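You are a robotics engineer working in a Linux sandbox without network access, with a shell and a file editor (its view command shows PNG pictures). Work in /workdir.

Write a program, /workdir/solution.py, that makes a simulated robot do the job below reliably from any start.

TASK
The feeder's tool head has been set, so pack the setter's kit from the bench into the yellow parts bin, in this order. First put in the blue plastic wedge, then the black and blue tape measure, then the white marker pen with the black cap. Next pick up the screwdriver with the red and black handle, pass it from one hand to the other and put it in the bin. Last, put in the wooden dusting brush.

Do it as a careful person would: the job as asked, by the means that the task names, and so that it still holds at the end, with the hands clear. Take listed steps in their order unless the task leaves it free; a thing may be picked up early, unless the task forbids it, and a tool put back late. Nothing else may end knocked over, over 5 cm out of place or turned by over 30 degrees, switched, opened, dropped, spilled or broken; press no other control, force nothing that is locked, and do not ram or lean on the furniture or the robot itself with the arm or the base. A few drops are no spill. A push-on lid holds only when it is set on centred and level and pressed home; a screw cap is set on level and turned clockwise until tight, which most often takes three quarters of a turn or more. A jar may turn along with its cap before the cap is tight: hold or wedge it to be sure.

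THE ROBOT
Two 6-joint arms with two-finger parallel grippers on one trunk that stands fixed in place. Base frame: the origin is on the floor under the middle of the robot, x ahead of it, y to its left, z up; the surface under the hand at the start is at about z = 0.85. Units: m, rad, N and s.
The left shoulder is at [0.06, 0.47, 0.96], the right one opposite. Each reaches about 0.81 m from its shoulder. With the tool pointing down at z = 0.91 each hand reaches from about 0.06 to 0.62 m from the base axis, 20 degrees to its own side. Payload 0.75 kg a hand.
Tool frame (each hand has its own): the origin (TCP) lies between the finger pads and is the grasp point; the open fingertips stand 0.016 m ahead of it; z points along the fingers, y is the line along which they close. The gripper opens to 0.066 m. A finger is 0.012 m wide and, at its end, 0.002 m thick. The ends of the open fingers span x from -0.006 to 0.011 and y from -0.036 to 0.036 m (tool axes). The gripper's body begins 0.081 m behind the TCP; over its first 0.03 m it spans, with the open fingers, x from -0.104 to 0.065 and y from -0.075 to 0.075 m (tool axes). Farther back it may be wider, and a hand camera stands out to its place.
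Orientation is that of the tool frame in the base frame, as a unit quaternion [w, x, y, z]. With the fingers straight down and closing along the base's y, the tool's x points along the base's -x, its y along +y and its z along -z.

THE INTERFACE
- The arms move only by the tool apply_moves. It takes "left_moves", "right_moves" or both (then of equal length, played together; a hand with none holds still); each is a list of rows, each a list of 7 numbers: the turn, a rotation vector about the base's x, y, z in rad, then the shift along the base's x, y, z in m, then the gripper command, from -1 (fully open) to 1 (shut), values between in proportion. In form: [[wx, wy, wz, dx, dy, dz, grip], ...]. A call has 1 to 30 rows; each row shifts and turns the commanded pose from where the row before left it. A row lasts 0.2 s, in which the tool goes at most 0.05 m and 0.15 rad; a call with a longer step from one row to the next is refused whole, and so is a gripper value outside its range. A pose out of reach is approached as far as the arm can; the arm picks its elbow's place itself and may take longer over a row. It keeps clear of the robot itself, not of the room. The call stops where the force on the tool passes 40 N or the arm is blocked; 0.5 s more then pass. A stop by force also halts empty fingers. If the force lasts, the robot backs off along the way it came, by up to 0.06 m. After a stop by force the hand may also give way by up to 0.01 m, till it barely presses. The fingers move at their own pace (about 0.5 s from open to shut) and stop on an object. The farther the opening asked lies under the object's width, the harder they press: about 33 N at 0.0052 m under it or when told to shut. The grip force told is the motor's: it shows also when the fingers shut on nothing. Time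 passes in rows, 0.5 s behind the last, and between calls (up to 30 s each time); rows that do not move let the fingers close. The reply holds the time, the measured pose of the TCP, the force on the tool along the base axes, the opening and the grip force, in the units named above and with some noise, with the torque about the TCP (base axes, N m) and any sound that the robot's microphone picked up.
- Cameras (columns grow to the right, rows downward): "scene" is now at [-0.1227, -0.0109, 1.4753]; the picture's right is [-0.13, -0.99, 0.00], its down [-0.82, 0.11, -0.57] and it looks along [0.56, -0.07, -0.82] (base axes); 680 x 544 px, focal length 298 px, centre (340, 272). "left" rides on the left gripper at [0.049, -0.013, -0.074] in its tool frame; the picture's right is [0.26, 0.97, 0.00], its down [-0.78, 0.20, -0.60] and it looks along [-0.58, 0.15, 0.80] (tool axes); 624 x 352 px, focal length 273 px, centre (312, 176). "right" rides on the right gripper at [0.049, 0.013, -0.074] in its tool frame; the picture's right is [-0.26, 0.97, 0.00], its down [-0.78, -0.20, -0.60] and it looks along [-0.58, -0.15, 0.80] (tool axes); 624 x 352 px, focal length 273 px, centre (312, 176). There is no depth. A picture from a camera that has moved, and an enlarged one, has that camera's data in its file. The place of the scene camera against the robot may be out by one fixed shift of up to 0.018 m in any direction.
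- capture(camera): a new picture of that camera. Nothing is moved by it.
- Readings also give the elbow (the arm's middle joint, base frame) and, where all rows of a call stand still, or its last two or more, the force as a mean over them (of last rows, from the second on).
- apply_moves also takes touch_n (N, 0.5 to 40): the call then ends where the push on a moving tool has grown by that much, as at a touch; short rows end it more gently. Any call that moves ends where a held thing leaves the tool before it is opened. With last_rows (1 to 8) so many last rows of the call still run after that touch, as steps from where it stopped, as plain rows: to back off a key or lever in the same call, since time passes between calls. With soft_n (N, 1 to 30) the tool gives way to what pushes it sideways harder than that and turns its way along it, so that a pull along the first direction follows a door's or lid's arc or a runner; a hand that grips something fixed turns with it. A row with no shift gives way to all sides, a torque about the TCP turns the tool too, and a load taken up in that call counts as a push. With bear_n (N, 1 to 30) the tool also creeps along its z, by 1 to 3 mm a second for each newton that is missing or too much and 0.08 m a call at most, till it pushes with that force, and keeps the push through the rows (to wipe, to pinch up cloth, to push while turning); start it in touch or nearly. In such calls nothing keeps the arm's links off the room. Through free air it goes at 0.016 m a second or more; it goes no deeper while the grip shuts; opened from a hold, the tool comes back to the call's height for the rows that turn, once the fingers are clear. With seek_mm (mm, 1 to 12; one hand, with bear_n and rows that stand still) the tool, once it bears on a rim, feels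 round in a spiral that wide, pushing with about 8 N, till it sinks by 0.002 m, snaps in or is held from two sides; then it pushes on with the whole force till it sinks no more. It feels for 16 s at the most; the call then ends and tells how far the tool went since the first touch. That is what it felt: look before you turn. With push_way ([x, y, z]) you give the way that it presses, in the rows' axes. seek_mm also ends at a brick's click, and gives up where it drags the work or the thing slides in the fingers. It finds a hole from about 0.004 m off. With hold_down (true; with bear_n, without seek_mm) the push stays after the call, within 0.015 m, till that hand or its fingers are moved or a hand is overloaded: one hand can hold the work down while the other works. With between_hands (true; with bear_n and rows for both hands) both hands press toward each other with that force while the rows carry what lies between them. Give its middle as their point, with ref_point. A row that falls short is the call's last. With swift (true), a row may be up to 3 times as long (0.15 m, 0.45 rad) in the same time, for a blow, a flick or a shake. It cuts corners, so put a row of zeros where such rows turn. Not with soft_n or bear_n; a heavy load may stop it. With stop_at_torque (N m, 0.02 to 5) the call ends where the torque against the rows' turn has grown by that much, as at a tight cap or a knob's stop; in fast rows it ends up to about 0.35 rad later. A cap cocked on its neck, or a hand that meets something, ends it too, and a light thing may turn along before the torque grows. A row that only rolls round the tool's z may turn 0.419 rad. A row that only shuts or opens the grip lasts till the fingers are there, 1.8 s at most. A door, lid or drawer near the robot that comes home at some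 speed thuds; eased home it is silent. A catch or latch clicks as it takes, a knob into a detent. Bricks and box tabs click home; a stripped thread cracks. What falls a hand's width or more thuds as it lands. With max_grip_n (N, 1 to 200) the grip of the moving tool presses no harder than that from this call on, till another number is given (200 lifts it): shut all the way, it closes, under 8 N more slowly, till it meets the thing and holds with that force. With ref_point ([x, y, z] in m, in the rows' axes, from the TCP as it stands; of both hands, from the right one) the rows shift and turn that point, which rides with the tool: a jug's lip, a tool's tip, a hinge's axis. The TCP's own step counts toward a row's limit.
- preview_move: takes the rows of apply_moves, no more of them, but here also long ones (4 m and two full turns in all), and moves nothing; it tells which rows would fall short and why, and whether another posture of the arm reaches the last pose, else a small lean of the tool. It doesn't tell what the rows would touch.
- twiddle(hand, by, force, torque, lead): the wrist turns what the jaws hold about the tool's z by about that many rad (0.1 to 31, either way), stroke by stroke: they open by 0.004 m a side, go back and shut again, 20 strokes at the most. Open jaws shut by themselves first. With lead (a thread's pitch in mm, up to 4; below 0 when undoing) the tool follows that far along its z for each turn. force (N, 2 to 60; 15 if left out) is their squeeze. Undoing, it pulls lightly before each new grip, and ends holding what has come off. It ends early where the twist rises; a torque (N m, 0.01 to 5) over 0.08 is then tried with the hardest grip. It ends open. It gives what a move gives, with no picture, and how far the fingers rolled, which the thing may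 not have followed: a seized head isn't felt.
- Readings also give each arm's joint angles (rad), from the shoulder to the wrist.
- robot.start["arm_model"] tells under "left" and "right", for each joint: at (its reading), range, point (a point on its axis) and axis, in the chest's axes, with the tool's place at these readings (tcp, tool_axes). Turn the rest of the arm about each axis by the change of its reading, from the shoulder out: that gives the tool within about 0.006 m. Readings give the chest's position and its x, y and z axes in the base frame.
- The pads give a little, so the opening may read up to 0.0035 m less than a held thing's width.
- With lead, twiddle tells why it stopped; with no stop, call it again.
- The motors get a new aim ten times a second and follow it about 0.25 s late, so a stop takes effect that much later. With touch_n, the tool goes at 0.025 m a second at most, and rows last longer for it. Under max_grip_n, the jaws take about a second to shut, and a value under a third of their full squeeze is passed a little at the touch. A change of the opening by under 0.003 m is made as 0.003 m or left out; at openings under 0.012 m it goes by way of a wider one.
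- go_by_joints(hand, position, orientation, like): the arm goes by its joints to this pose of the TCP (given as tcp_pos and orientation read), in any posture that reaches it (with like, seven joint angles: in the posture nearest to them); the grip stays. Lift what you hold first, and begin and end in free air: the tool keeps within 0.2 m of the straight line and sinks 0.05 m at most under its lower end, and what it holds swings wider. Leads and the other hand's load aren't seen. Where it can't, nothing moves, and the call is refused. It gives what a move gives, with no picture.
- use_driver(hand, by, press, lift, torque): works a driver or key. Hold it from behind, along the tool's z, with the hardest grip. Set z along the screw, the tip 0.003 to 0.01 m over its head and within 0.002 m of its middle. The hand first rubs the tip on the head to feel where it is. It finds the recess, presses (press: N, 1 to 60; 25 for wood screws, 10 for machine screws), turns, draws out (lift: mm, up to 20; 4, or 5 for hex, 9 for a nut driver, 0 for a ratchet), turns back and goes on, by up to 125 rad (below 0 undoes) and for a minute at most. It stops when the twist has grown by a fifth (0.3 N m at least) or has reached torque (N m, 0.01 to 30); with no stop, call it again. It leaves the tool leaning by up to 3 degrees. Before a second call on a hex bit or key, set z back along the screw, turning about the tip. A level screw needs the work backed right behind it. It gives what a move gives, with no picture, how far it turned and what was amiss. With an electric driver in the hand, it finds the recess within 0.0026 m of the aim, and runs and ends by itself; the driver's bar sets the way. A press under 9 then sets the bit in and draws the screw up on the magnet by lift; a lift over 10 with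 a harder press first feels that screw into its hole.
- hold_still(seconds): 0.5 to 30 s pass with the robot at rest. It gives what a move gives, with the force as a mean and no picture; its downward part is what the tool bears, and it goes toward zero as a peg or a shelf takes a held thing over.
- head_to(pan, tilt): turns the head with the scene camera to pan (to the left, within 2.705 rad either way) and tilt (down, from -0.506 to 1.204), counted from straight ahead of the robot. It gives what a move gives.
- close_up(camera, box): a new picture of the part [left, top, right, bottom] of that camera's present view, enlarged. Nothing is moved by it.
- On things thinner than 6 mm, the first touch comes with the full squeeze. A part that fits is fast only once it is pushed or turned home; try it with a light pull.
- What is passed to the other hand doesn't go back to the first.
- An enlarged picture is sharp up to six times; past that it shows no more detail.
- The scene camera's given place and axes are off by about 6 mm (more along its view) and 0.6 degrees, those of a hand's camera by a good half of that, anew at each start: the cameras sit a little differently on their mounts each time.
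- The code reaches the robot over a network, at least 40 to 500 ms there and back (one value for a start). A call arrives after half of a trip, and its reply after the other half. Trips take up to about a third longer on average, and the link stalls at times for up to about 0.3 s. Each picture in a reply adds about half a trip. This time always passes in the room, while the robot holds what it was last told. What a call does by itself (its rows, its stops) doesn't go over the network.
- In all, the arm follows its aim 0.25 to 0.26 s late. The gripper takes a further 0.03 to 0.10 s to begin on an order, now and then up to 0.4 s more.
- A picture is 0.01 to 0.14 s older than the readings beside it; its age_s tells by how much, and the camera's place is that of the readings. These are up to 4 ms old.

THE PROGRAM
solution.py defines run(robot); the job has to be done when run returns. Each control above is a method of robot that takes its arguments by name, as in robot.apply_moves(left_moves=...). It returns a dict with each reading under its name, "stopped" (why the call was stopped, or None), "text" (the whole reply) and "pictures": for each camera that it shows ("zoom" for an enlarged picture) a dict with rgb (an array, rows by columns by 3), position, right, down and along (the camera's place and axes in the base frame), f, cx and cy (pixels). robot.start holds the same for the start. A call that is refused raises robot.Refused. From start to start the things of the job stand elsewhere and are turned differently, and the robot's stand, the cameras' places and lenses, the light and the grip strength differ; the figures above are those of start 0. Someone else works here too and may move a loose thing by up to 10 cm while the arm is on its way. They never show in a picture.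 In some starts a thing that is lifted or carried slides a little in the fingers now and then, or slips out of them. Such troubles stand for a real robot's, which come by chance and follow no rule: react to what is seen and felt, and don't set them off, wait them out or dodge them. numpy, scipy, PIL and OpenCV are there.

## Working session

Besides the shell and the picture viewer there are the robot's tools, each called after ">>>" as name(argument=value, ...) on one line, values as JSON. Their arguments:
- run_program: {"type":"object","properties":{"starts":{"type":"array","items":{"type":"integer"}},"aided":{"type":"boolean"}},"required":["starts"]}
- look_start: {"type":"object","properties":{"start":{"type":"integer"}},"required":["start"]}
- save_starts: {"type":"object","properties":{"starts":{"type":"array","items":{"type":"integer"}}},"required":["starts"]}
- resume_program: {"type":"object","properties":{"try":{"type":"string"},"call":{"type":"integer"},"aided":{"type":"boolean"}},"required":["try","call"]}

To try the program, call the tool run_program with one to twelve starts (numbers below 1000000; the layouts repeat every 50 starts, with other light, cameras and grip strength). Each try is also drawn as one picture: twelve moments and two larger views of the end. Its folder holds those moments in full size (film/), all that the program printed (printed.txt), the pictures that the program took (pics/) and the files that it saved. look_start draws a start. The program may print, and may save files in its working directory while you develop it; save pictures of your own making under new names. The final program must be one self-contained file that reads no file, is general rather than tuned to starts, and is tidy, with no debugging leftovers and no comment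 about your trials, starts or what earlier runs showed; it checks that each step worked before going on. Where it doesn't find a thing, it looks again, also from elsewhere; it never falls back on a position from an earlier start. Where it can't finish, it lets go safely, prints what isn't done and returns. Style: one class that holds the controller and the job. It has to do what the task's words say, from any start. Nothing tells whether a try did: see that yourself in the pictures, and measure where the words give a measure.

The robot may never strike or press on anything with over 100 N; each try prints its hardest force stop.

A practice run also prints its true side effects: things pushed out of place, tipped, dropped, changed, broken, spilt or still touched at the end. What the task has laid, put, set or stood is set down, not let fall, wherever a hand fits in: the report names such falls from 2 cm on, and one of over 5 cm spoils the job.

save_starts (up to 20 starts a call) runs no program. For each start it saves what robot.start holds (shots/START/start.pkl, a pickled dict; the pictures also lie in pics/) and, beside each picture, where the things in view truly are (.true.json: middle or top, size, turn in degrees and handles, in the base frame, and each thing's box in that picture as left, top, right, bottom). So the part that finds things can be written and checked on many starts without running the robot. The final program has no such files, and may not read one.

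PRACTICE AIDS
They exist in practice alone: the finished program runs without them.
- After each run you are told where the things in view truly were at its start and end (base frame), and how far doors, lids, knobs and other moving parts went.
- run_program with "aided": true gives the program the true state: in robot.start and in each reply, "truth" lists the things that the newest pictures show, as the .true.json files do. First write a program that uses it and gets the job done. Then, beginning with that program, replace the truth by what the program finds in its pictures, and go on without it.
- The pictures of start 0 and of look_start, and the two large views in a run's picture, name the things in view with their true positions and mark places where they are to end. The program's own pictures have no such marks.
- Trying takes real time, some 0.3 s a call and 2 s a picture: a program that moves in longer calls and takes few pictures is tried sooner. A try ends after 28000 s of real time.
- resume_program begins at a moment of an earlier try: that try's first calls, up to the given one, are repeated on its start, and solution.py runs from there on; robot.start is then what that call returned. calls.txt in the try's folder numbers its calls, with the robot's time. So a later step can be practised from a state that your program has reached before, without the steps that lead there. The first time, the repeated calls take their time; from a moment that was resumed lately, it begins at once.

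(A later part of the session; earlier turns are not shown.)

```bash
cd /workdir; sed -n 1,420p solution.py
```

```text
import itertools
from types import SimpleNamespace as Record

import cv2
import numpy as np
from scipy.spatial import ConvexHull, cKDTree
from scipy.spatial.transform import Rotation

# ---------------------------------------------------------------- geometry
# Poses are 4 x 4 matrices in the base frame; most helpers also take stacks of them.

BENCH = 0.85
UP = np.array([0.0, 0.0, 1.0])


def pose(shift=(0, 0, 0), turn=(0, 0, 0)):
    """The pose with this origin and this rotation vector."""
    shift, turn = np.broadcast_arrays(np.asarray(shift, float), np.asarray(turn, float))
    T = np.zeros(shift.shape[:-1] + (4, 4))
    T[..., :3, :3] = Rotation.from_rotvec(turn.reshape(-1, 3).copy()).as_matrix().reshape(shift.shape + (3,))
    T[..., :3, 3] = shift
    T[..., 3, 3] = 1
    return T


def about(axis, angle):
    """A turn about the x (0), y (1) or z (2) axis."""
    T = np.zeros(np.shape(angle) + (4, 4))
    i, j = (axis + 1) % 3, (axis + 2) % 3
    T[..., axis, axis] = T[..., 3, 3] = 1
    T[..., i, i] = T[..., j, j] = np.cos(angle)
    T[..., j, i], T[..., i, j] = np.sin(angle), -np.sin(angle)
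    return T


def inverse(T):
    return np.linalg.inv(T)


def apply(T, points):
    return np.asarray(points, float) @ np.swapaxes(T[..., :3, :3], -1, -2) + T[..., None, :3, 3]


def shifted(T, shift):
    """T moved along the base axes."""
    return pose(shift) @ T


def turn_between(A, B):
    """The rotation vector, in base axes, that turns A into B."""
    return Rotation.from_matrix(B[..., :3, :3] @ np.swapaxes(A[..., :3, :3], -1, -2)).as_rotvec()


def distance(A, B):
    return np.linalg.norm((A - B)[..., :3, 3], axis=-1)


def angle_between(A, B):
    return np.linalg.norm(turn_between(A, B), axis=-1)


def heading(T):
    return np.arctan2(T[1, 0], T[0, 0])


def unit(v):
    return v / np.maximum(np.linalg.norm(v, axis=-1, keepdims=True), 1e-12)


def block(xs, ys, zs):
    return np.array(list(itertools.product(xs, ys, zs)), float)


def lathe(*profile):
    """Points of a body of revolution about x, from (x, radius) pairs."""
    a = np.linspace(0, 2 * np.pi, 20, endpoint=False)
    return np.array([(x, r * np.cos(t), r * np.sin(t)) for x, r in profile for t in a])


def rounded(xs, ys, zs, r):
    """Points of a block whose edges are rounded by r."""
    core = block(*[(lo + r, hi - r) for lo, hi in (xs, ys, zs)])
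    ball = unit(np.array([d for d in itertools.product((-1, 0, 1), repeat=3) if any(d)], float))
    middle = core.mean(0)
    return np.array([c + r * d for c in core for d in ball if np.all(d * (c - middle) >= 0)])


def pivot(T, turn):
    """T turned about its own origin by a rotation vector in base axes."""
    turned = pose(turn=turn) @ T
    turned[..., :3, 3] = T[..., :3, 3]
    return turned


def corners(parts):
    return np.vstack([points for _, points in parts])


def spread_out(pool, count):
    """The indices of so many points of the pool that lie well apart, the outermost first."""
    chosen, room = [], np.linalg.norm(pool - pool.mean(0), axis=1)
    for _ in range(count):
        chosen.append(room.argmax())
        room = np.minimum(room, np.linalg.norm(pool - pool[chosen[-1]], axis=1))
    return chosen


def cloud(parts, count):
    """So many points, spread evenly over the corners and edges of a shape."""
    share = np.linspace(0, 1, 25)[:, None, None, None]
    faces = np.vstack([points[ConvexHull(points).simplices] for _, points in parts])
    pool = np.unique(np.round(faces + share * (np.roll(faces, 1, 1) - faces), 4).reshape(-1, 3), axis=0)
    return pool[spread_out(pool, count)]


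# ---------------------------------------------------------------- shapes
# A shape is a list of convex parts, each (colour, corner points), about the middle of the thing.

def prism(profile, half_width):
    """An outline in x and z, drawn out along y."""
    return np.array([(x, y, z) for x, z in profile for y in (-half_width, half_width)])


def disc(radius, start=0.0, end=2 * np.pi):
    return [(radius * np.cos(a), radius * np.sin(a)) for a in np.linspace(start, end, 17)]


def bin_shape():
    """The bin: x across, y from its low front to its back; the walls lean out a little."""
    full, low = (-0.0625, 0.0618), (-0.0625, 0.0066)
    across, front, back = (-0.0716, 0.0716), (-0.1166, -0.1136), (0.1139, 0.1169)
    parts = [block(across, back, full), block(across, front, low), block(across, (0.106, 0.1169), (0.042, 0.051)),
             block(across, (-0.1166, 0.1169), (-0.0625, -0.0585))]
    for side in (-1, 1):
        parts.append(np.vstack([block([side * 0.0746], (-0.1136, 0.1139), full),
                                block([side * 0.0716], (-0.1166, 0.1169), full)]))
        parts.append(block((side * 0.0635, side * 0.0716), front, full))
    for points in parts:
        points[:, :2] *= 1 - 0.2 * (0.0618 - points[:, 2:])
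    return [("yellow", points) for points in parts]


def finger_shape(gap, whole=False):
    """The two fingers in the tool frame: their pointed halves, or with the bulging roots as well."""
    parts = [np.vstack([block((-0.0018, 0.0081), (0.0004, 0.0024), [0.016]),
                        block((-0.0211, 0.0198), (0.0055, 0.0255), [-0.04])])]
    if whole:
        parts.append(np.vstack([block((-0.022, 0.022), (0.005, 0.026), (-0.04, -0.066)),
                                block((-0.029, 0.028), (0.005, 0.029), (-0.047, -0.058))]))
    return [("dark", (points + [0, gap / 2, 0]) * [1, side, 1]) for points in parts for side in (-1, 1)]


# The rest of the hand in the tool frame: slide rail, motor, the two camera heads, wrist.
HAND_BODY = [("dark", np.vstack([block(*sides) for sides in blocks])) for blocks in (
    [((-0.021, 0.021), (-0.075, 0.075), (-0.107, -0.077)), ((-0.036, 0.029), (-0.03, 0.03), (-0.107, -0.079))],
    [((-0.06, 0.025), (-0.022, 0.022), (-0.135, -0.1))],
    [((0.04, 0.065), (-0.025, 0.025), (-0.093, -0.068))],
    [((-0.104, -0.085), (-0.022, 0.022), [-0.092]), ((-0.111, -0.06), (-0.022, 0.022), (-0.135, -0.107))],
    [((-0.035, 0.03), (-0.035, 0.035), (-0.23, -0.135))])]

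SHAPES = {
    "bin": bin_shape(),
    "wedge": [("blue", prism([(-0.07, -0.011), (-0.07, -0.0097), (0.042, 0.0107), (0.07, 0.0107), (0.07, -0.011)],
                             0.0188))],
    "tape": [("case", np.vstack([prism(disc(0.0336 - r, 0, np.pi) + [(r - 0.0342, r - 0.033), (0.036 - r, r - 0.033)],
                                       0.013 + r) for r in (0, 0.0026)])),
             ("case", prism(disc(0.025), 0.0185)),
             ("blue", prism([(0.016, 0.029), (0.0218, 0.0305), (0.0298, 0.0228), (0.0285, 0.0167)], 0.0065))],
    "marker": [("dark", lathe((0.0188, 0.0096), (0.0637, 0.0096), (0.0668, 0.008))),
               ("white", lathe((-0.061, 0.0085), (0.0188, 0.0085))),
               ("dark", lathe((-0.068, 0.0078), (-0.067, 0.0087), (-0.061, 0.0087)))],
    "screwdriver": [("red", lathe((-0.1015, 0.007), (-0.0995, 0.0125), (-0.094, 0.0167), (-0.0855, 0.017))),
                    ("dark", lathe((-0.0855, 0.017), (-0.045, 0.0172), (-0.0244, 0.0128))),
                    ("red", lathe((-0.0244, 0.0128), (-0.008, 0.0136), (-0.0035, 0.0122))),
                    ("steel", lathe((-0.0035, 0.003), (0.087, 0.003))),
                    ("dark", lathe((0.087, 0.003), (0.097, 0.003), (0.102, 0.001)))],
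    "brush": [("wood", rounded((-0.065, 0.065), (-0.018, 0.018), (0.0057, 0.023), 0.0055)),
              ("dark", block((-0.0605, 0.0605), (-0.0158, 0.0158), (-0.023, 0.0057)))],
}


# How each thing is held, in its own frame: the span of x and the z at which it may be gripped, the x at which it
# balances, how much a grip away from there counts against it, and the turns about x at which it can lie.
HOLDS = {
    "wedge": Record(span=(0.02, 0.056), level=0.002, balance=0.018, droop=2.5, rests=(0, 90, 180, 270)),
    "tape": Record(span=(-0.003, 0.003), level=0.013, balance=0.0, droop=100, rests=(0, 90, 270)),
    "marker": Record(span=(-0.045, 0.045), level=0.0, balance=0.0, droop=3, rests=(0,)),
    "screwdriver": Record(span=(-0.068, -0.014), level=0.0, balance=-0.035, droop=6, rests=(0,)),
    "brush": Record(span=(-0.04, 0.04), level=0.012, balance=0.0, droop=6, rests=(0, 90, 180, 270)),
}
# Lying on its side, the tape measure fits between the fingers only aslant, across its back corner.
TAPE_CORNER = pose([-0.014, 0, -0.0035], [0, -0.26, 0])
CLOUDS = {name: cloud(parts, 110) for name, parts in SHAPES.items()}
FINGER_CLOUD, BODY_CLOUD = cloud(finger_shape(0.02, whole=True)[::2], 70), cloud(HAND_BODY, 300)


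def hand_cloud(gap):
    finger = FINGER_CLOUD - [0, gap / 2 - 0.01, 0]
    return np.vstack([finger, finger * [1, -1, 1], BODY_CLOUD])


def resting_poses(name):
    """The ways in which a thing can lie on the bench at the origin, the usual one first."""
    poses = []
    for degrees in HOLDS[name].rests if name in HOLDS else (0,):
        slope = {("screwdriver", 0): 0.056, ("wedge", 180): -0.18}.get((name, degrees), 0.0)
        T = about(1, slope) @ about(0, np.radians(degrees))
        poses.append(shifted(T, UP * (BENCH - apply(T, corners(SHAPES[name]))[:, 2].min())))
    return poses


# ---------------------------------------------------------------- pictures

TILE = 0.16


def camera_pose(picture):
    axes = np.stack([picture[key] for key in ("right", "down", "along")], 1)
    return pose(picture["position"], Rotation.from_matrix(axes).as_rotvec())


def make_view(picture, whites):
    """A picture with its camera, a soft mask for each colour of the kit, and masks for what is out of sight.

    whites gathers the bench's colour in this camera's pictures, for those that show little of the bench.
    """
    rgb = cv2.GaussianBlur(np.asarray(picture["rgb"], np.float32), (0, 0), 0.7)
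    whites.append(bench_colour(rgb))
    white = np.median(whites, axis=0)
    white *= np.clip(whites[-1].sum() / white.sum(), 0.85, 1.15)
    return Record(camera=camera_pose(picture), f=picture["f"], centre=np.array([picture["cx"], picture["cy"]]) - 0.5,
                  rgb=rgb, white=white, colours=colour_masks(rgb, white),
                  blind=np.zeros(rgb.shape[:2], np.uint8), hidden=np.zeros(rgb.shape[:2], np.uint8))


def bench_colour(rgb):
    """The colour of the grey bench top, which serves as the picture's white."""
    pixels = rgb[::4, ::4].reshape(-1, 3) + 1
    level = pixels.mean(1)
    grey = (np.ptp(pixels, axis=1) < 0.3 * pixels.max(1)) & (level > 0.55 * np.percentile(level, 90))
    if grey.mean() < 0.02:
        return np.full(3, max(np.percentile(pixels.max(1), 90), 60.0))
    white = np.median(pixels[grey], axis=0)
    unclipped = grey & (pixels.max(1) < 250)
    if unclipped.mean() > 0.02:
        white = white.mean() * np.median(pixels[unclipped] / level[unclipped, None], axis=0)
    return white


def ramp(x, start, end):
    return np.clip((x - start) / (end - start), 0, 1)


def colour_masks(rgb, white):
    r, g, b = np.moveaxis((rgb + 6) / (white + 6), -1, 0).astype(np.float32)
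    warm, sunny, level = np.log(r / g), np.log(g / b), np.maximum(np.maximum(r, g), b)
    lit = ramp(level, 0.15, 0.28)
    masks = {
        "blue": ramp(-warm - sunny, 0.2, 0.45) * lit,
        "yellow": ramp(sunny - warm, 0.3, 0.5) * ramp(warm, -0.15, -0.05) * lit,
        "wood": ramp(warm, 0.08, 0.17) * ramp(warm, 0.6, 0.45) * ramp(sunny, 0.12, 0.22)
        * ramp(sunny - warm, 0.45, 0.28) * lit,
        "red": ramp(warm, 0.35, 0.6) * ramp(sunny - warm, 0.0, -0.2) * lit,
    }
    plain = ramp(np.abs(warm) + np.abs(sunny), 0.5, 0.3)
    masks["dark"] = ramp(level, 0.68, 0.45) * np.maximum(plain, 1 - lit)
    label = cv2.morphologyEx(masks["blue"], cv2.MORPH_CLOSE, np.ones((19, 19)))
    masks["case"] = np.max([ramp(level, 0.68, 0.45) * ramp(sunny, 0.5, 0.3) * ramp(warm, 0.5, 0.3), 1 - lit, label], 0)
    masks["white"] = ramp(level, 0.55, 0.8) * plain
    masks["steel"] = plain
    return masks


def project(view, points):
    local = apply(inverse(view.camera), points)
    return view.centre + view.f * local[..., :2] / np.maximum(local[..., 2:], 0.005)


def before_lens(view, T, points):
    """The corners of a convex part at the pose T, cut off where it reaches behind the camera."""
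    depth = apply(inverse(view.camera) @ T, points)[:, 2] - 0.01
    front, back = depth > 0, depth <= 0
    share = (depth[front, None] / (depth[front, None] - depth[back]))[..., None]
    return np.vstack([points[front], (points[front, None] * (1 - share) + points[back] * share).reshape(-1, 3)])


def sample(image, pixels, outside=0):
    """The image's values at these (column, row) places; pixels is a grid of them."""
    return cv2.remap(image, pixels.astype(np.float32), None, cv2.INTER_LINEAR, borderValue=outside)


def paint(mask, pixels, value=1):
    """Fills the convex hull of these pixels."""
    hull = cv2.convexHull(np.round(np.clip(pixels, -8000, 8000) * 8).astype(np.int32))
    cv2.fillConvexPoly(mask, hull, value, shift=3)


def inside(polygon, pixels):
    """Which pixels lie in the convex polygon, whose corners are in OpenCV's order."""
    side = np.roll(polygon, -1, 0) - polygon
    offset = pixels[:, None] - polygon
    return np.all(side[:, 0] * offset[..., 1] - side[:, 1] * offset[..., 0] >= 0, axis=1)


def outline(view, parts, T):
    """The visible outline of each part: (colour, points in the thing's frame, pixels, outward normals)."""
    hulls = []
    for colour, vertices in parts:
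        vertices = before_lens(view, T, vertices)
        if len(vertices) > 3:
            pixels = project(view, apply(T, vertices))
            order = cv2.convexHull(pixels.astype(np.float32), returnPoints=False)[:, 0]
            depth = np.linalg.norm(apply(T, vertices).mean(0) - view.camera[:3, 3])
            hulls.append((colour, vertices[order], pixels[order], depth))
    height, width = view.hidden.shape
    for colour, vertices, polygon, depth in hulls:
        if colour in ("white", "steel") or len(vertices) < 3:
            continue
        side = np.roll(polygon, -1, 0) - polygon
        length = np.linalg.norm(side, axis=1)
        ends = np.cumsum(length)
        along = np.linspace(0, ends[-1], int(np.clip(ends[-1] / 5, 12, 1500)), endpoint=False)
        edge = np.searchsorted(ends, along, side="right")
        share = 1 - (ends[edge] - along) / np.maximum(length[edge], 1e-9)
        far = apply(inverse(view.camera) @ T, vertices)[:, 2]
        share = share * far[edge] / (share * far[edge] + (1 - share) * np.roll(far, -1)[edge])
        points = vertices[edge] + share[:, None] * (np.roll(vertices, -1, 0) - vertices)[edge]
        pixels = project(view, apply(T, points))
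        normals = unit(side[edge, ::-1] * [1, -1])
        seen = np.all((pixels > 3) & (pixels < [width - 4, height - 4]), axis=1)
        for other_colour, _, other, other_depth in hulls:
            if other is not polygon and (other_colour == colour or other_depth < depth):
                seen &= ~inside(other, pixels + 2 * normals)
        if seen.any():
            yield colour, points[seen], pixels[seen], normals[seen]


def find_edges(view, colour, pixels, normals, reach):
    """Looks along each normal for where the colour ends: (offset in pixels, found, open to view)."""
    half = 4
    steps = np.arange(-reach - half, reach + half + 1)
    line = pixels[:, None] + steps[:, None] * normals[:, None]
    blocked = sample(view.hidden, line, 1) > 0
    total = np.cumsum(np.pad(sample(view.colours[colour], line), ((0, 0), (1, 0))), axis=1)
    k = np.arange(half, len(steps) - half)
    drop = (total[:, k] - total[:, k - half] - total[:, k + half + 1] + total[:, k + 1]) / half
    shut = np.cumsum(np.pad(blocked, ((0, 0), (1, 0))), axis=1)
    free = shut[:, k + half + 1] == shut[:, k - half]
    best = np.argmax(drop * free * (1 - 0.4 * np.abs(steps[k]) / reach), axis=1)
    rows = np.arange(len(pixels))
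    found = (drop * free)[rows, best] > 0.3
    # The edge itself lies where the picture changes fastest.
    fine = steps[k][best][:, None] + np.arange(-3, 3.1, 0.5)
    profile = sample(view.rgb, pixels[:, None] + fine[..., None] * normals[:, None])
    slope = np.einsum("nkc,nc->nk", np.diff(profile, axis=1), unit(profile[:, -1] - profile[:, 0]))
    weight = np.maximum(slope - 0.5 * slope.max(1, keepdims=True), 0) + 1e-9
    return (weight * (fine[:, :-1] + 0.25)).sum(1) / weight.sum(1), found, free[:, reach]


def fit(view, parts, guess, spread, reaches, frame=None):
    """Lays a shape's outline on the picture's edges, by a shift and a turn about the frame.

    spread is the standard deviation expected of these six numbers; reaches tells how many pixels far the edges are
    sought, round by round. Returns the pose, the share of the visible outline that matched, and what the edges
    alone say of the six numbers (reading, with its covariance).
    """
    frame = pose(guess[:3, 3]) if frame is None else frame
    spread, x = np.asarray(spread, float), np.zeros(6)
    grain = max(1.0, 0.0005 * view.f / np.linalg.norm(guess[:3, 3] - view.camera[:3, 3]))

    def placed(x):
        return frame @ pose((x * spread)[..., :3], (x * spread)[..., 3:]) @ inverse(frame) @ guess

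    for reach in reaches:
        marks = [(points, pixels, normals, *find_edges(view, colour, pixels, normals, reach))
                 for colour, points, pixels, normals in outline(view, parts, placed(x))]
        if sum(mark[4].sum() for mark in marks) < 8:
            return Record(guess=guess, pose=guess, matched=0.0)
        points, pixels, normals, offset, found, free = (np.concatenate(column) for column in zip(*marks))
        moved = project(view, apply(placed(x + 1e-3 * np.eye(6)), points[found])) - pixels[found]
        jacobian, error, step = (moved * normals[found]).sum(-1).T / 1e-3, -offset[found], np.zeros(6)
        for scale in (reach, reach / 2, reach / 3, reach / 4):
            weight = 1 / (1 + ((error + jacobian @ step) / max(scale, grain)) ** 2) ** 2 / (2 * grain + reach / 4) ** 2
            information = jacobian.T @ (weight[:, None] * jacobian) + np.eye(6)
            step = -np.linalg.solve(information, jacobian.T @ (weight * error) + x)
        x = x + step
    matched = (np.abs(error + jacobian @ step) < 2.2 * grain).sum() / (free | found).sum()
    doubt = np.linalg.inv(information - 0.99 * np.eye(6))
    return Record(guess=guess, pose=placed(x), matched=matched, reading=spread * (doubt @ information @ x),
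                  covariance=doubt * np.outer(spread, spread))


def draw_shape(parts, T, eye, to_pixels, size):
    """For each colour of a shape, the mask of where it shows from this eye point."""
    colours, canvas = sorted({colour for colour, _ in parts}), np.zeros(size, np.uint8)
    placed = [(colour, apply(T, points)) for colour, points in parts]
    for colour, points in sorted(placed, key=lambda part: -np.linalg.norm(part[1].mean(0) - eye)):
        paint(canvas, to_pixels(points), 1 + colours.index(colour))
    return {colour: (canvas == 1 + index).astype(np.uint8) for index, colour in enumerate(colours)}


def judge(view, name, sighting, strict=False):
    """Adds to a sighting how much of the thing is open to view, and how well that part agrees with the picture.

    A strict judge also wants to see both the black and the blue of the tape measure's case.
    """
    height, width = view.hidden.shape
    parts = [(colour, before_lens(view, sighting.pose, points)) for colour, points in SHAPES[name]]
    masks = draw_shape([part for part in parts if len(part[1])], sighting.pose, view.camera[:3, 3],
                       lambda points: project(view, points), (height, width))
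    areas = [(view.colours[colour][(mask > 0) & (view.hidden == 0)], colour) for colour, mask in masks.items()]
    fills = [values.mean() for values, colour in areas if len(values) > 30 and colour != "steel"]
    if strict and "case" in masks and fills:
        area = np.any(list(masks.values()), 0) & (view.hidden == 0)
        fills += [15 * view.colours["blue"][area].mean(), 1.5 * view.colours["dark"][area].mean()]
    sighting.shown = (sample(view.hidden, project(view, apply(sighting.pose, CLOUDS[name]))[None], 1) == 0).mean()
    sighting.quality = sighting.matched * ramp(min(fills, default=0.0), 0.1, 0.5)
    return sighting
```

```bash
cd /workdir; sed -n 420,900p solution.py
```

```text
def likely_poses(view, name, rest, places):
    """Slides drawings of a thing over the picture, laid flat on the bench, in tiles around these places.

    Returns (score, pose) for the best spot of each tile and heading.
    """
    parts, eye, level = SHAPES[name], view.camera[:3, 3], rest[2, 3]
    cell = 0.006 if name == "bin" else 0.003
    half, slack = 40, round(TILE / 2 / cell) + 2
    steps = cell * np.arange(-half - slack, half + slack + 1)
    results = []
    for place in places:
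        middle = np.array([place[0], place[1], level])
        pixels = project(view, middle + np.stack(np.meshgrid(steps, steps, [0.0]), -1)[:, :, 0])
        visible = sample(view.hidden, pixels, 1) == 0
        evidence = {colour: (sample(view.colours[colour], pixels) - 0.5) * visible for colour, _ in parts}
        if (evidence[parts[0][0]][half // 2:-half // 2, half // 2:-half // 2] > 0).sum() < 8:
            continue

        def to_cells(points):
            flat = eye + (points - eye) * (eye[2] - level) / np.maximum(eye[2] - points[:, 2:], 0.01)
            return (flat - middle)[:, :2] / cell + half

        for yaw in np.radians(np.arange(0, 360, 10)):
            T = pose([place[0], place[1], 0], yaw * UP) @ rest
            score = best = 0.0
            for colour, mask in draw_shape(parts, T, eye, to_cells, (2 * half + 1,) * 2).items():
                if colour != "steel":
                    around = mask if colour == "white" else cv2.dilate(mask, np.ones((7, 7), np.uint8))
                    kernel = (2.0 * mask - around).astype(np.float32) * (0.3 if colour == "white" else 1)
                    score = score + cv2.matchTemplate(evidence[colour], kernel, cv2.TM_CCORR)
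                    best += np.abs(kernel).sum() / 2
            _, top, _, spot = cv2.minMaxLoc(score)
            results.append((top / best, shifted(T, [(spot[0] - slack) * cell, (spot[1] - slack) * cell, 0])))
    return results


def sight(view, name, guess, spread, strict=False):
    """Fits a thing near a guessed pose and judges the fit."""
    pixels_per_metre = view.f / np.linalg.norm(guess[:3, 3] - view.camera[:3, 3])
    reaches = np.geomspace(np.clip(pixels_per_metre * 0.012, 8, 30), np.clip(pixels_per_metre * 0.002, 4, 7), 6)
    return judge(view, name, fit(view, SHAPES[name], guess, spread, reaches.round().astype(int)), strict)


def search(view, name, rests, places, spread, strict=True):
    """The best sighting of a thing that lies in one of these ways near one of these places, or None."""
    candidates = sorted((c for rest in rests for c in likely_poses(view, name, rest, places)), key=lambda c: -c[0])
    tried, best = [], None
    for score, T in candidates:
        if len(tried) == 8 or score < max(0.2, 0.6 * candidates[0][0]):
            break
        if all(distance(T, other) > 0.02 or angle_between(T, other) > 0.4 for other in tried):
            tried.append(T)
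            sighting = sight(view, name, T, spread, strict)
            sighting.merit = sighting.quality + score
            if best is None or sighting.merit > best.merit:
                best = sighting
    return best


# ---------------------------------------------------------------- arms
# Joints: waist, shoulder, elbow, forearm roll, wrist pitch, wrist roll (counted as for the right arm).

SHOULDER = {"left": np.array([0.06, 0.47, 0.96]), "right": np.array([0.06, -0.47, 0.96])}
UPPER_ARM, FOREARM, HAND_LENGTH = np.array([0.06, 0.0, 0.3]), 0.3, 0.2
EASY_REACH, FULL_REACH = 0.572, 0.589       # from shoulder to wrist; a nearly straight arm is hard to steer
JOINT_LOW = np.array([-1.9, -1.2, 0.55, -2.6, 0.3, -2.85])
JOINT_HIGH = np.array([1.9, 1.15, 2.75, 2.6, 2.1, 2.85])


def forward(hand, joints):
    """The tool's pose at these joint angles."""
    waist, shoulder, elbow, twist, pitch, roll = np.moveaxis(joints, -1, 0)
    return (pose(SHOULDER[hand]) @ about(2, waist) @ about(1, shoulder) @ pose(UPPER_ARM) @ about(1, elbow)
            @ pose(FOREARM * UP) @ about(2, twist) @ about(1, pitch) @ about(2, roll) @ pose(HAND_LENGTH * UP))


def joints_for(hand, T):
    """The joint angles, elbow up, for a pose of the tool; out of reach the elbow comes out straight."""
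    wrist = T[..., :3, 3] - HAND_LENGTH * T[..., :3, 2] - SHOULDER[hand]
    upper, crook = np.linalg.norm(UPPER_ARM), np.arctan2(UPPER_ARM[0], UPPER_ARM[2])
    bend = np.arccos(np.clip(((wrist ** 2).sum(-1) - upper ** 2 - FOREARM ** 2) / (2 * upper * FOREARM), -1, 1))
    waist = np.arctan2(wrist[..., 1], wrist[..., 0])
    shoulder = (np.arctan2(np.hypot(wrist[..., 0], wrist[..., 1]), wrist[..., 2]) - crook
                - np.arctan2(FOREARM * np.sin(bend), upper + FOREARM * np.cos(bend)))
    R = np.swapaxes(about(2, waist) @ about(1, shoulder + bend + crook), -1, -2) @ T
    return np.stack([waist, shoulder, bend + crook, np.arctan2(R[..., 1, 2], R[..., 0, 2]),
                     np.arccos(np.clip(R[..., 2, 2], -1, 1)), np.arctan2(R[..., 2, 1], -R[..., 2, 0])], -1)


def arm_solids(hand, joints, gap):
    """Generous convex bodies, as points in the base frame, that cover an arm and its hand."""
    T = forward(hand, joints)
    elbow = apply(pose(SHOULDER[hand]) @ about(2, joints[0]) @ about(1, joints[1]), [UPPER_ARM])[0]
    wrist = T[:3, 3] - HAND_LENGTH * T[:3, 2]
    cube = block(*[(-1, 1)] * 3)
    links = [np.vstack([end + 0.042 * cube for end in ends]) for ends in ((SHOULDER[hand], elbow), (elbow, wrist))]
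    parts = [apply(T, points) for _, points in HAND_BODY + finger_shape(gap, whole=True)]
    return links + [(points[:, None] + 0.005 * cube).reshape(-1, 3) for points in parts]


def joint_room(hand, T):
    """How far, in rad, the joints stay inside their comfortable range; below zero the pose is out of reach."""
    joints = joints_for(hand, T)
    return np.minimum(joints - JOINT_LOW, JOINT_HIGH - joints).min(-1)


def lead(hand, joints, way):
    """By how much the command has to lead the joints against weight and friction; way runs from -1 to 1."""
    lever = np.linalg.norm((forward(hand, joints)[..., :3, 3] - SHOULDER[hand])[..., :2], axis=-1, keepdims=True)
    sag = np.array([0, -0.006, -0.003, 0, 0, 0]) + lever * [0, -0.038, -0.004, 0, 0, 0]
    friction = np.array([0.003, 0.003, 0.007, 0.004, 0.006, 0.004]) + lever * [0, 0.036, 0.008, 0, 0, 0]
    return sag + friction * way


def stretch(hand, T):
    """The distance from the shoulder to the wrist."""
    return np.linalg.norm(T[..., :3, 3] - HAND_LENGTH * T[..., :3, 2] - SHOULDER[hand], axis=-1)


def within_reach(hand, T, reach=EASY_REACH):
    """T, leaned about the TCP just so far that the wrist comes within reach."""
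    to_shoulder = SHOULDER[hand] - T[..., :3, 3]
    span = np.linalg.norm(to_shoulder, axis=-1, keepdims=True)
    allowed = np.arccos(np.clip((span ** 2 + HAND_LENGTH ** 2 - reach ** 2) / (2 * span * HAND_LENGTH), -1, 1))
    present = np.arccos(np.clip((-T[..., :3, 2] * to_shoulder / span).sum(-1, keepdims=True), -1, 1))
    return pivot(T, unit(np.cross(to_shoulder, T[..., :3, 2])) * np.maximum(present - allowed, 0))


def line(hand, start, end, step):
    """Poses along the straight way from start to end, without the start."""
    share = np.linspace(0, 1, 2 + int(distance(start, end) / step))[1:, None]
    poses = shifted(pivot(start, share * turn_between(start, end)), share * (end - start)[:3, 3])
    reach = (1 - share) * stretch(hand, start) + share * stretch(hand, end)
    return within_reach(hand, poses, np.clip(reach, 0.53, FULL_REACH))


def paced(hand, joints):
    """Poses, one for each row of a move, along the way through these joint angles."""
    def resampled(joints, marks, at):
        return np.stack([np.interp(at, marks, column) for column in joints.T], 1)

    fine = resampled(joints, np.arange(len(joints)), np.linspace(0, len(joints) - 1, 12 * len(joints)))
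    poses = forward(hand, fine)
    rows = np.maximum(distance(poses[:-1], poses[1:]) / 0.035, angle_between(poses[:-1], poses[1:]) / 0.12)
    rows = np.concatenate([[0], np.cumsum(rows + 1e-9)])
    return forward(hand, resampled(fine, rows, np.linspace(0, rows[-1], int(rows[-1]) + 2)))


# ---------------------------------------------------------------- planning
# Costs are in metres of height that a thing is let go above its resting place; other drawbacks are weighed alike.

GRID, GRID_ORIGIN, GRID_SIZE = 0.002, np.array([-0.1, -0.9]), (900, 600)
CELLS = GRID_ORIGIN + GRID * np.stack(np.meshgrid(np.arange(GRID_SIZE[1]), np.arange(GRID_SIZE[0])), -1)
CLUTTER = np.where(CELLS[..., 0] > 0.6, BENCH + 0.05, BENCH).astype(np.float32)
DOWN = about(1, np.pi)
FULL_GAP, PINCH = 0.066, 0.008              # the widest opening, and how far ahead of the TCP things are gripped
BIN_FLOOR, BIN_RIM, BIN_INSIDE = BENCH + 0.004, BENCH + 0.125, np.array([0.07, 0.111])
EASY_FALL, SAFE_FALL = 0.034, 0.039         # how far the middle of a thing may sink when it is let go
BIN_MOUTH = [("yellow", block((-0.0716, 0.0716), (-0.1139, 0.1139), [0.0618]))]
PLACE_RANGES = [(-0.05, 0.05), (-0.095, 0.095), (-3.3, 3.3), (-0.9, 0.9), (-1.0, 1.0)]


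def widened(heights, margin):
    size = 2 * round(margin / GRID) + 1
    return cv2.dilate(heights, cv2.getStructuringElement(cv2.MORPH_ELLIPSE, (size, size)))


def relief(things, margin, ground=BENCH):
    """A height map of the ground with these (name, pose) things on it, each widened by the margin."""
    heights = np.full(GRID_SIZE, ground, np.float32)
    for points in (apply(T, part) for name, T in things for _, part in SHAPES[name]):
        under = np.zeros(GRID_SIZE, np.uint8)
        paint(under, (points[:, :2] - GRID_ORIGIN) / GRID)
        under, faces = under > 0, ConvexHull(points).equations
        faces = faces[faces[:, 2] > 0.2]
        tops = -(CELLS[under] @ faces[:, :2].T + faces[:, 3]) / faces[:, 2]
        heights[under] = np.maximum(heights[under], tops.min(1, initial=points[:, 2].max()))
    return widened(heights, margin)


def headroom(heights, T, points):
    """How far the points, at the poses T, could sink before they touch the height map."""
    world = T[..., :3, :].astype(np.float32) @ np.vstack([points.T, np.ones(len(points))]).astype(np.float32)
    column, row = (np.clip((world[..., i, :] - float(GRID_ORIGIN[i])) / GRID + 0.5, 0, GRID_SIZE[1 - i] - 1)
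                   .astype(np.int32) for i in (0, 1))
    return (world[..., 2, :] - heights[row, column]).min(-1)


def settled(name, P, heights):
    """The pose in which a thing comes to rest on the height map when it sinks and tips from P."""
    rest = max(resting_poses(name), key=lambda rest: rest[2, :3] @ P[2, :3])
    poses = pivot(pose(P[:3, 3] * [1, 1, 0], heading(P) * UP) @ rest,
                  np.outer(np.linspace(-0.6, 0.6, 61), unit(np.cross(UP, P[:3, 0]))))
    poses = shifted(poses, -np.outer(headroom(heights, poses, CLOUDS[name]), UP))
    return poses[apply(poses, [[HOLDS[name].balance, 0, 0]])[:, 0, 2].argmin()]


def minimise(cost, ranges, rng, count=400, rounds=100):
    """The best parameters and their cost, by differential evolution; cost takes an array for each parameter."""
    low, high = np.transpose(ranges)

    def costs_of(trials):
        return cost(*(low + trials * (high - low)).T)

    trials = rng.random((30 * count, len(low)))
    trials = trials[np.argsort(costs_of(trials))[:count]]
    costs, each = costs_of(trials), np.arange(count)
    for _ in range(rounds):
        near = cKDTree(trials).query(trials, k=25)[1]
        leader, one, other = (trials[near[each, k]] for k in (costs[near].argmin(1), *rng.integers(0, 25, (2, count))))
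        step = rng.uniform(0.3, 0.9, (count, 1)) * (leader - trials + one - other) + rng.normal(0, 0.004, trials.shape)
        children = np.clip(trials + step * (rng.random(trials.shape) < 0.8), 0, 1)
        new_costs = costs_of(children)
        trials, costs = np.where((new_costs < costs)[:, None], children, trials), np.minimum(new_costs, costs)
    return low + trials[costs.argmin()] * (high - low), float(costs.min())


def strain(hand, T):
    """A penalty for poses that the arm can't take, and a little one for those that it can only just take."""
    beyond = np.maximum(stretch(hand, T)[..., None] - [EASY_REACH, FULL_REACH], 0)
    return beyond @ [0.25, 10] + np.maximum(-joint_room(hand, T), 0)


def strain_from_above(hand, T):
    """A penalty for poses that the arm can't take, or can't come down to."""
    return strain(hand, T) + strain(hand, within_reach(hand, shifted(T, 0.12 * UP)))


def gripping(point, pitch, flip):
    """The tool's pose that holds this point between the fingertips, from above and closing along y."""
    return pose(point) @ about(1, pitch) @ about(2, np.pi * (flip > 0)) @ DOWN @ pose(-PINCH * UP)


def grasp_poses(name, P, along, pitch, roll, flip):
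    """Grasps of a thing that lies at P: the tool's poses, and the thing's pose in the tool once it is gripped."""
    axis = P @ TAPE_CORNER if name == "tape" and abs(P[2, 2]) < 0.5 else shifted(P, HOLDS[name].level * P[2, 2] * UP)
    point = apply(axis, np.multiply.outer(along, [1, 0, 0]))
    point[:, 2] = np.maximum(point[:, 2], BENCH + 0.0025 + 0.008 * (np.cos(pitch) + np.abs(np.sin(pitch))))
    level, hand = pose(point) @ about(2, heading(axis)), gripping(np.zeros(3), pitch, flip)
    return level @ about(0, roll) @ hand, inverse(level @ hand) @ P


def fresh_hold(name, along, pitch, flip):
    """A thing's pose in the tool when it is gripped at this place on its axis."""
    return inverse(gripping(np.multiply.outer(along, [1, 0, 0]) + HOLDS[name].level * UP, pitch, flip))


def pinched(hold):
    """Where on its x axis a held thing is gripped."""
    return apply(inverse(hold), [PINCH * UP])[..., 0, 0]


def width_between_fingers(name, hold):
    """The width of a thing where it is gripped; hold is its pose in the tool frame."""
    points = apply(hold, CLOUDS[name])
    return float(np.ptp(points[np.argsort(np.hypot(points[:, 0], points[:, 2] - PINCH))[:30], 1]))


def hold_cost(name, along, pitch):
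    """How unsteady a hold is."""
    return HOLDS[name].droop * (along - HOLDS[name].balance) ** 2 + 0.012 * pitch ** 2


def grasp_cost(hand, bench, G, roll):
    """How awkward these grasps are among the things on the bench."""
    clash = np.maximum(0.001 - headroom(bench.heights, G, hand_cloud(bench.gap)), 0)
    clash += np.maximum(0.015 - headroom(bench.cluttered, G, BODY_CLOUD), 0)
    return 0.03 * np.abs(roll) + 0.1 * roll ** 2 + 10 * clash + strain_from_above(hand, G)


def swung(hold, angle):
    """A thing's pose in the tool once it has swung about the line between the fingertips."""
    return pose(PINCH * UP) @ about(1, angle) @ pose(-PINCH * UP) @ hold


def placing(hand, name, hold, pit, x, y, yaw, slope, roll):
    """Lowers a held thing into a pit as far as it and the hand go: the tool's poses, their costs, the fall left.

    The last five parameters give the thing's place and attitude in the pit's frame; with no roll the fingers close
    along a level line. A thing that goes in aslant comes down steeper than that, so that its lower end is sure to
    touch and to swing up a little between the fingers.
    """
    way = np.sign(-hold[..., 0, 0])
    attitude = about(1, slope) @ about(0, roll - np.arctan2(way * hold[..., 1, 2], way * hold[..., 1, 1]))
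    P = pit.pose @ pose(np.stack([x, y, 0 * x], -1)) @ about(2, yaw) @ attitude
    T = P @ inverse(swung(hold, -0.25 * way * slope))
    under_thing = headroom(pit.heights, P, CLOUDS[name])
    sink = np.minimum(under_thing, headroom(pit.heights, T, hand_cloud(pit.gap)) - pit.play)
    outside = np.abs(apply(inverse(pit.pose) @ T @ hold, CLOUDS[name][:24])[..., :2]).max(-2) - pit.inside
    T = shifted(T, -np.multiply.outer(sink, UP))
    fall = P[..., 2, 3] - sink - pit.lowest
    cost = fall + 2 * np.maximum(fall - EASY_FALL, 0) + 0.2 * (under_thing - sink) + 0.004 * (slope ** 2 + roll ** 2)
    cost += pit.aside * (0.15 - np.abs(x) - np.abs(y)) + pit.lengthwise * np.abs(np.cos(yaw))
    return T, cost + 5 * np.maximum(outside, 0).sum(-1) + strain_from_above(hand, T), fall


def backed(T, by):
    """T drawn back along the fingers."""
    return T @ pose(-by * UP)


def room_between_hands(giver_hold, taker_hold, rolls):
    """For each roll of the taker about the held thing's axis, how close the two hands come during the pass."""
    giver = cKDTree(apply(inverse(giver_hold), np.vstack([hand_cloud(0.03), hand_cloud(FULL_GAP)])))
    points = np.vstack([hand_cloud(0.03)] + [hand_cloud(FULL_GAP) - back * UP for back in (0, 0.015, 0.03, 0.06)])
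    return np.array([giver.query(apply(about(0, roll) @ inverse(taker_hold), points))[0].min() for roll in rolls])


# ---------------------------------------------------------------- matching by area
# In the bin and between the fingers, things hide and tint each other, and their outlines are hard to follow.

# How each colour shows there: middle and spread of log(red / green), log(green / blue) and log(brightness).
TINTS = {"yellow": ((0.2, 0.95, -0.4), (0.09, 0.28, 0.55)), "blue": ((-0.24, -0.33, -0.85), (0.13, 0.14, 0.5)),
         "dark": ((0.08, 0.15, -1.55), (0.1, 0.2, 0.45)), "white": ((0.07, 0.15, -0.35), (0.06, 0.18, 0.35)),
         "wood": ((0.27, 0.4, -0.15), (0.06, 0.13, 0.3)), "red": ((0.85, 0.2, -0.4), (0.22, 0.25, 0.5))}
LAYERS = [*TINTS, "case"]


def tint_layers(view):
    """For each colour in LAYERS, how likely each pixel is to have it."""
    r, g, b = np.moveaxis(np.log((view.rgb + 6) / (view.white + 6)), -1, 0)
    tint = np.dstack([r - g, g - b, np.max([r, g, b], 0)])
    odds = np.array([(1 + (((tint - middle) / spread) ** 2).sum(-1) / 5) ** -4 for middle, spread in TINTS.values()])
    layers = dict(zip(TINTS, odds / odds.sum(0)))
    return np.array([*layers.values(), layers["dark"] + 0.8 * layers["blue"]], np.float32)


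def skin(parts, count):
    """Patches that cover a shape: their middles, their outward normals scaled by their areas, and their layers."""
    rng, hulls, patches = np.random.default_rng(0), [ConvexHull(points) for _, points in parts], []
    for (colour, points), hull in zip(parts, hulls):
        faces = points[hull.simplices]
        areas = np.linalg.norm(np.cross(faces[:, 1] - faces[:, 0], faces[:, 2] - faces[:, 0]), axis=1)
        face = rng.choice(len(faces), int(hull.area * 6e5), p=areas / areas.sum())
        spots = np.einsum("nk,nki->ni", rng.dirichlet([1, 1, 1], len(face)), faces[face])
        bare = np.ones(len(spots), bool)
        for other in hulls:
            bare &= (other is hull) | ((spots @ other.equations[:, :3].T + other.equations[:, 3]).max(1) > 1e-4)
        patches.append(np.c_[spots, hull.equations[face, :3], np.full(len(face), LAYERS.index(colour))][bare])
    patches = np.vstack(patches).astype(np.float32)
    chosen = patches[spread_out(patches[:, :6] * [1, 1, 1, 0.002, 0.002, 0.002], count)]
    share = np.bincount(cKDTree(chosen[:, :3]).query(patches[:, :3])[1], minlength=count) / len(patches)
    return Record(points=chosen[:, :3], normals=np.float32(4 * share[:, None]) * chosen[:, 3:6],
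                  layers=chosen[:, 6].astype(int))


TINTED = {name: [part for part in SHAPES[name] if part[0] in LAYERS] for name in HOLDS}
SKINS = {name: skin(parts, 400) for name, parts in TINTED.items()}


def silhouette(view, T, parts):
    mask = np.zeros_like(view.blind)
    for points in (before_lens(view, T, points) for _, points in parts):
        if len(points):
            paint(mask, project(view, apply(T, points)))
    return mask


def prepare(view, B, distance_to_thing):
    """Readies a view for matching by area: inside the bin B the ground is yellow, elsewhere it is mostly pale."""
    view.layers, view.range = tint_layers(view), distance_to_thing
    view.on_bin = cv2.erode(silhouette(view, B, SHAPES["bin"]), np.ones((9, 9), np.uint8)) > 0
    yellow, white = (view.layers[LAYERS.index(colour)] for colour in ("yellow", "white"))
    view.ground = np.where(view.on_bin, np.maximum(yellow, 0.2), np.maximum(yellow + white, 0.5))


def backdrop(view, things):
    """For each pixel: how deep it sees among these things, and what a patch of each colour would add to them."""
    depth, explained = np.where(view.hidden > 0, 0, np.inf), view.ground.copy()
    for T, (colour, points) in ((T, part) for name, T in things for part in TINTED[name]):
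        rows, columns = np.nonzero(silhouette(view, T, [(colour, points)]))
        rays = np.c_[(np.c_[columns, rows] - view.centre) / view.f, np.ones(len(rows))]
        faces = ConvexHull(apply(inverse(view.camera) @ T, points)).equations
        faces = faces[faces[:, 3] > 0]
        reach = (faces[:, 3] / np.maximum(-rays @ faces[:, :3].T, 1e-3)).max(1, initial=0)
        nearer = tuple(index[reach < depth[rows, columns]] for index in (rows, columns))
        explained[nearer] = view.layers[LAYERS.index(colour)][nearer]
        depth[rows, columns] = np.minimum(reach, depth[rows, columns])
    depth[[0, -1]] = depth[:, [0, -1]] = 0
    return Record(depth=depth.astype(np.float32), gain=view.layers - explained)


def gain(view, back, name, poses):
    """How much of a view a thing explains at these poses, in units of its mean silhouette at the view's range."""
    patches, T = SKINS[name], (inverse(view.camera) @ poses)[..., :3, :].astype(np.float32)
    points, normals = T[..., :3] @ patches.points.T + T[..., 3:], T[..., :3] @ patches.normals.T
    far = np.maximum(points[:, 2], 0.02)
    column, row = (np.clip(view.f * points[:, i] / far + float(view.centre[i]) + 0.5, 0, size - 1).astype(int)
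                   for i, size in enumerate(back.depth.shape[::-1]))
    area = np.maximum(-(points * normals).sum(1), 0) / np.maximum(far, 0.055) ** 3 * view.range ** 2
    return (area * back.gain[patches.layers, row, column] * ramp(back.depth[row, column] - far, -0.004, 0.004)).sum(1)


def lay(views, B, name, contents, rng):
    """The pose in the bin B at which a thing best explains the views, the other contents staying; and how well."""
    last, others = contents[name], [(other, B @ T) for other, T in contents.items() if other != name]
    backs = [backdrop(view, others) for view in views]

    def placed(*steps):
        x, y, lift, yaw, slope, roll = np.array(steps) ** 3
        T = pivot(shifted(last, np.stack([0.1 * x, 0.18 * y, 0 * x], -1)), np.outer(np.pi * yaw, UP))
        T = T @ about(1, 1.5 * slope) @ about(0, np.pi * roll)
        points = apply(T, CLOUDS[name][:30])
        T[:, 2, 3] += 0.05 * lift + BIN_FLOOR - B[2, 3] - points[..., 2].min(1)
        return T, np.maximum(np.abs(points[..., :2]).max(1) - BIN_INSIDE, 0).sum(1)

    def explained(T):
        return sum(gain(view, back, name, B @ T) for view, back in zip(views, backs))

    def cost(*steps):
        T, outside = placed(*steps)
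        return 30 * outside + 4 * T[:, 2, 3] + 2 * distance(T, last) + 0.02 * angle_between(T, last) - explained(T)

    best = placed(*minimise(cost, [(-1, 1), (-1, 1), (0, 1), (-1, 1), (-1, 1), (-1, 1)], rng, 150, 50)[0][:, None])[0]
    return best[0], explained(best)[0]


def seat(view, name, hold, others, rng):
    """How a thing that was held like this now sits in the fingers, and how much more of the view that explains.

    The view and the other things are given in the tool's frame.
    """
    back = backdrop(view, others)

    def placed(*steps):
        slide, sink, swing = np.array(steps) * np.abs(steps)
        return shifted(swung(hold, 1.4 * swing), np.stack([0.04 * slide, 0 * slide, 0.012 * sink], -1))

    def cost(*steps):
        return np.square(steps).T @ [0.15, 0.1, 0.1] - gain(view, back, name, placed(*steps))

    best = placed(*minimise(cost, [(-1, 1)] * 3, rng, 60, 25)[0][:, None])[0]
    return best, np.subtract(*gain(view, back, name, np.array([best, hold])))


# ---------------------------------------------------------------- the job

KIT = {"wedge": "blue wedge", "tape": "tape measure", "marker": "marker pen", "screwdriver": "screwdriver",
       "brush": "dusting brush"}
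OTHER = {"left": "right", "right": "left"}
PARKED = {hand: pose([0.25, SHOULDER[hand][1], 1.16]) @ DOWN for hand in OTHER}
SAFE_HEIGHT = BIN_RIM + 0.035
STRAINED = 31                                           # the force reading from which an arm may have given way
HANDLE_ENDS = [(-0.064, -0.054), (-0.024, -0.014)]      # the two places where the screwdriver is held for the pass
BENCH_TILES = np.array([(x, y) for x in np.arange(0.24, 0.8, TILE) for y in np.arange(-0.64, 0.65, TILE)])

# What is estimated: each arm's joint offsets, the scene camera's shift and turn, each thing's x, y and heading.
SLOTS = {"left": slice(0, 6), "right": slice(6, 12), "scene": slice(12, 18),
         **{name: slice(18 + 3 * i, 21 + 3 * i) for i, name in enumerate(SHAPES)}}
JOINT_DOUBT, JOINT_DRIFT = np.radians([0.8, 0.9, 0.9, 2.2, 2.2, 2.2]), np.radians([0.08, 0.12, 0.12, 0.25, 0.25, 0.25])
SCENE_DOUBT, PLACE_DOUBT = np.array([0.011, 0.011, 0.013, 0.01, 0.01, 0.01]), np.array([0.05, 0.05, 0.3])
SIGHT_DOUBT = np.array([0.001, 0.001, 0.001, 0.005, 0.005, 0.005])
HOLD_DOUBT = np.array([0.003, 0.001, 0.0015, 0.015, 0.05, 0.015])


class KitPacker:
    """Packs the setter's kit into the parts bin."""

    def __init__(self, robot):
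        self.robot, self.readings = robot, robot.start
        self.rng = np.random.default_rng(0)
        self.gaps = dict.fromkeys(OTHER, FULL_GAP)      # the openings last asked for
        self.commands = {hand: joints_for(hand, self.reported(hand)) for hand in OTHER}     # the angles last asked for
        self.unsure = set(OTHER)                        # the arms that may be holding another pose than that
        self.held = dict.fromkeys(OTHER)                # for each hand, the name and the hold of what it carries
        self.poses = {}                                 # the bin, and the things that lie on the bench
        self.packed = {}                                # the things in the bin, with their poses in its frame
        self.reserved = []                              # places in the bin that are kept for a later thing
        self.felt = []                                  # places in the bin where a load met something unseen
        self.taker = None                               # the hand that the screwdriver has been passed to
        self.regrasps = dict.fromkeys(KIT, 2)           # how often a thing may still be set down for a better hold
        self.errors = np.zeros(18)
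        self.covariance = np.diag(np.concatenate([JOINT_DOUBT, JOINT_DOUBT, SCENE_DOUBT] + [PLACE_DOUBT] * 6) ** 2)
        self.given_mounts = {hand: inverse(self.reported(hand)) @ camera_pose(robot.start["pictures"][hand])
                             for hand in OTHER}
        self.mounts, self.mount_match = dict(self.given_mounts), dict.fromkeys(OTHER, 0.7)
        self.vouched = set()                            # things that a close look misses although they are there
        self.ruled_out = []                             # places where something else was taken for a thing
        self.practised = set()                          # the hands whose cameras have seen the bin
        self.whites = {"left": [], "right": [], "scene": []}
```

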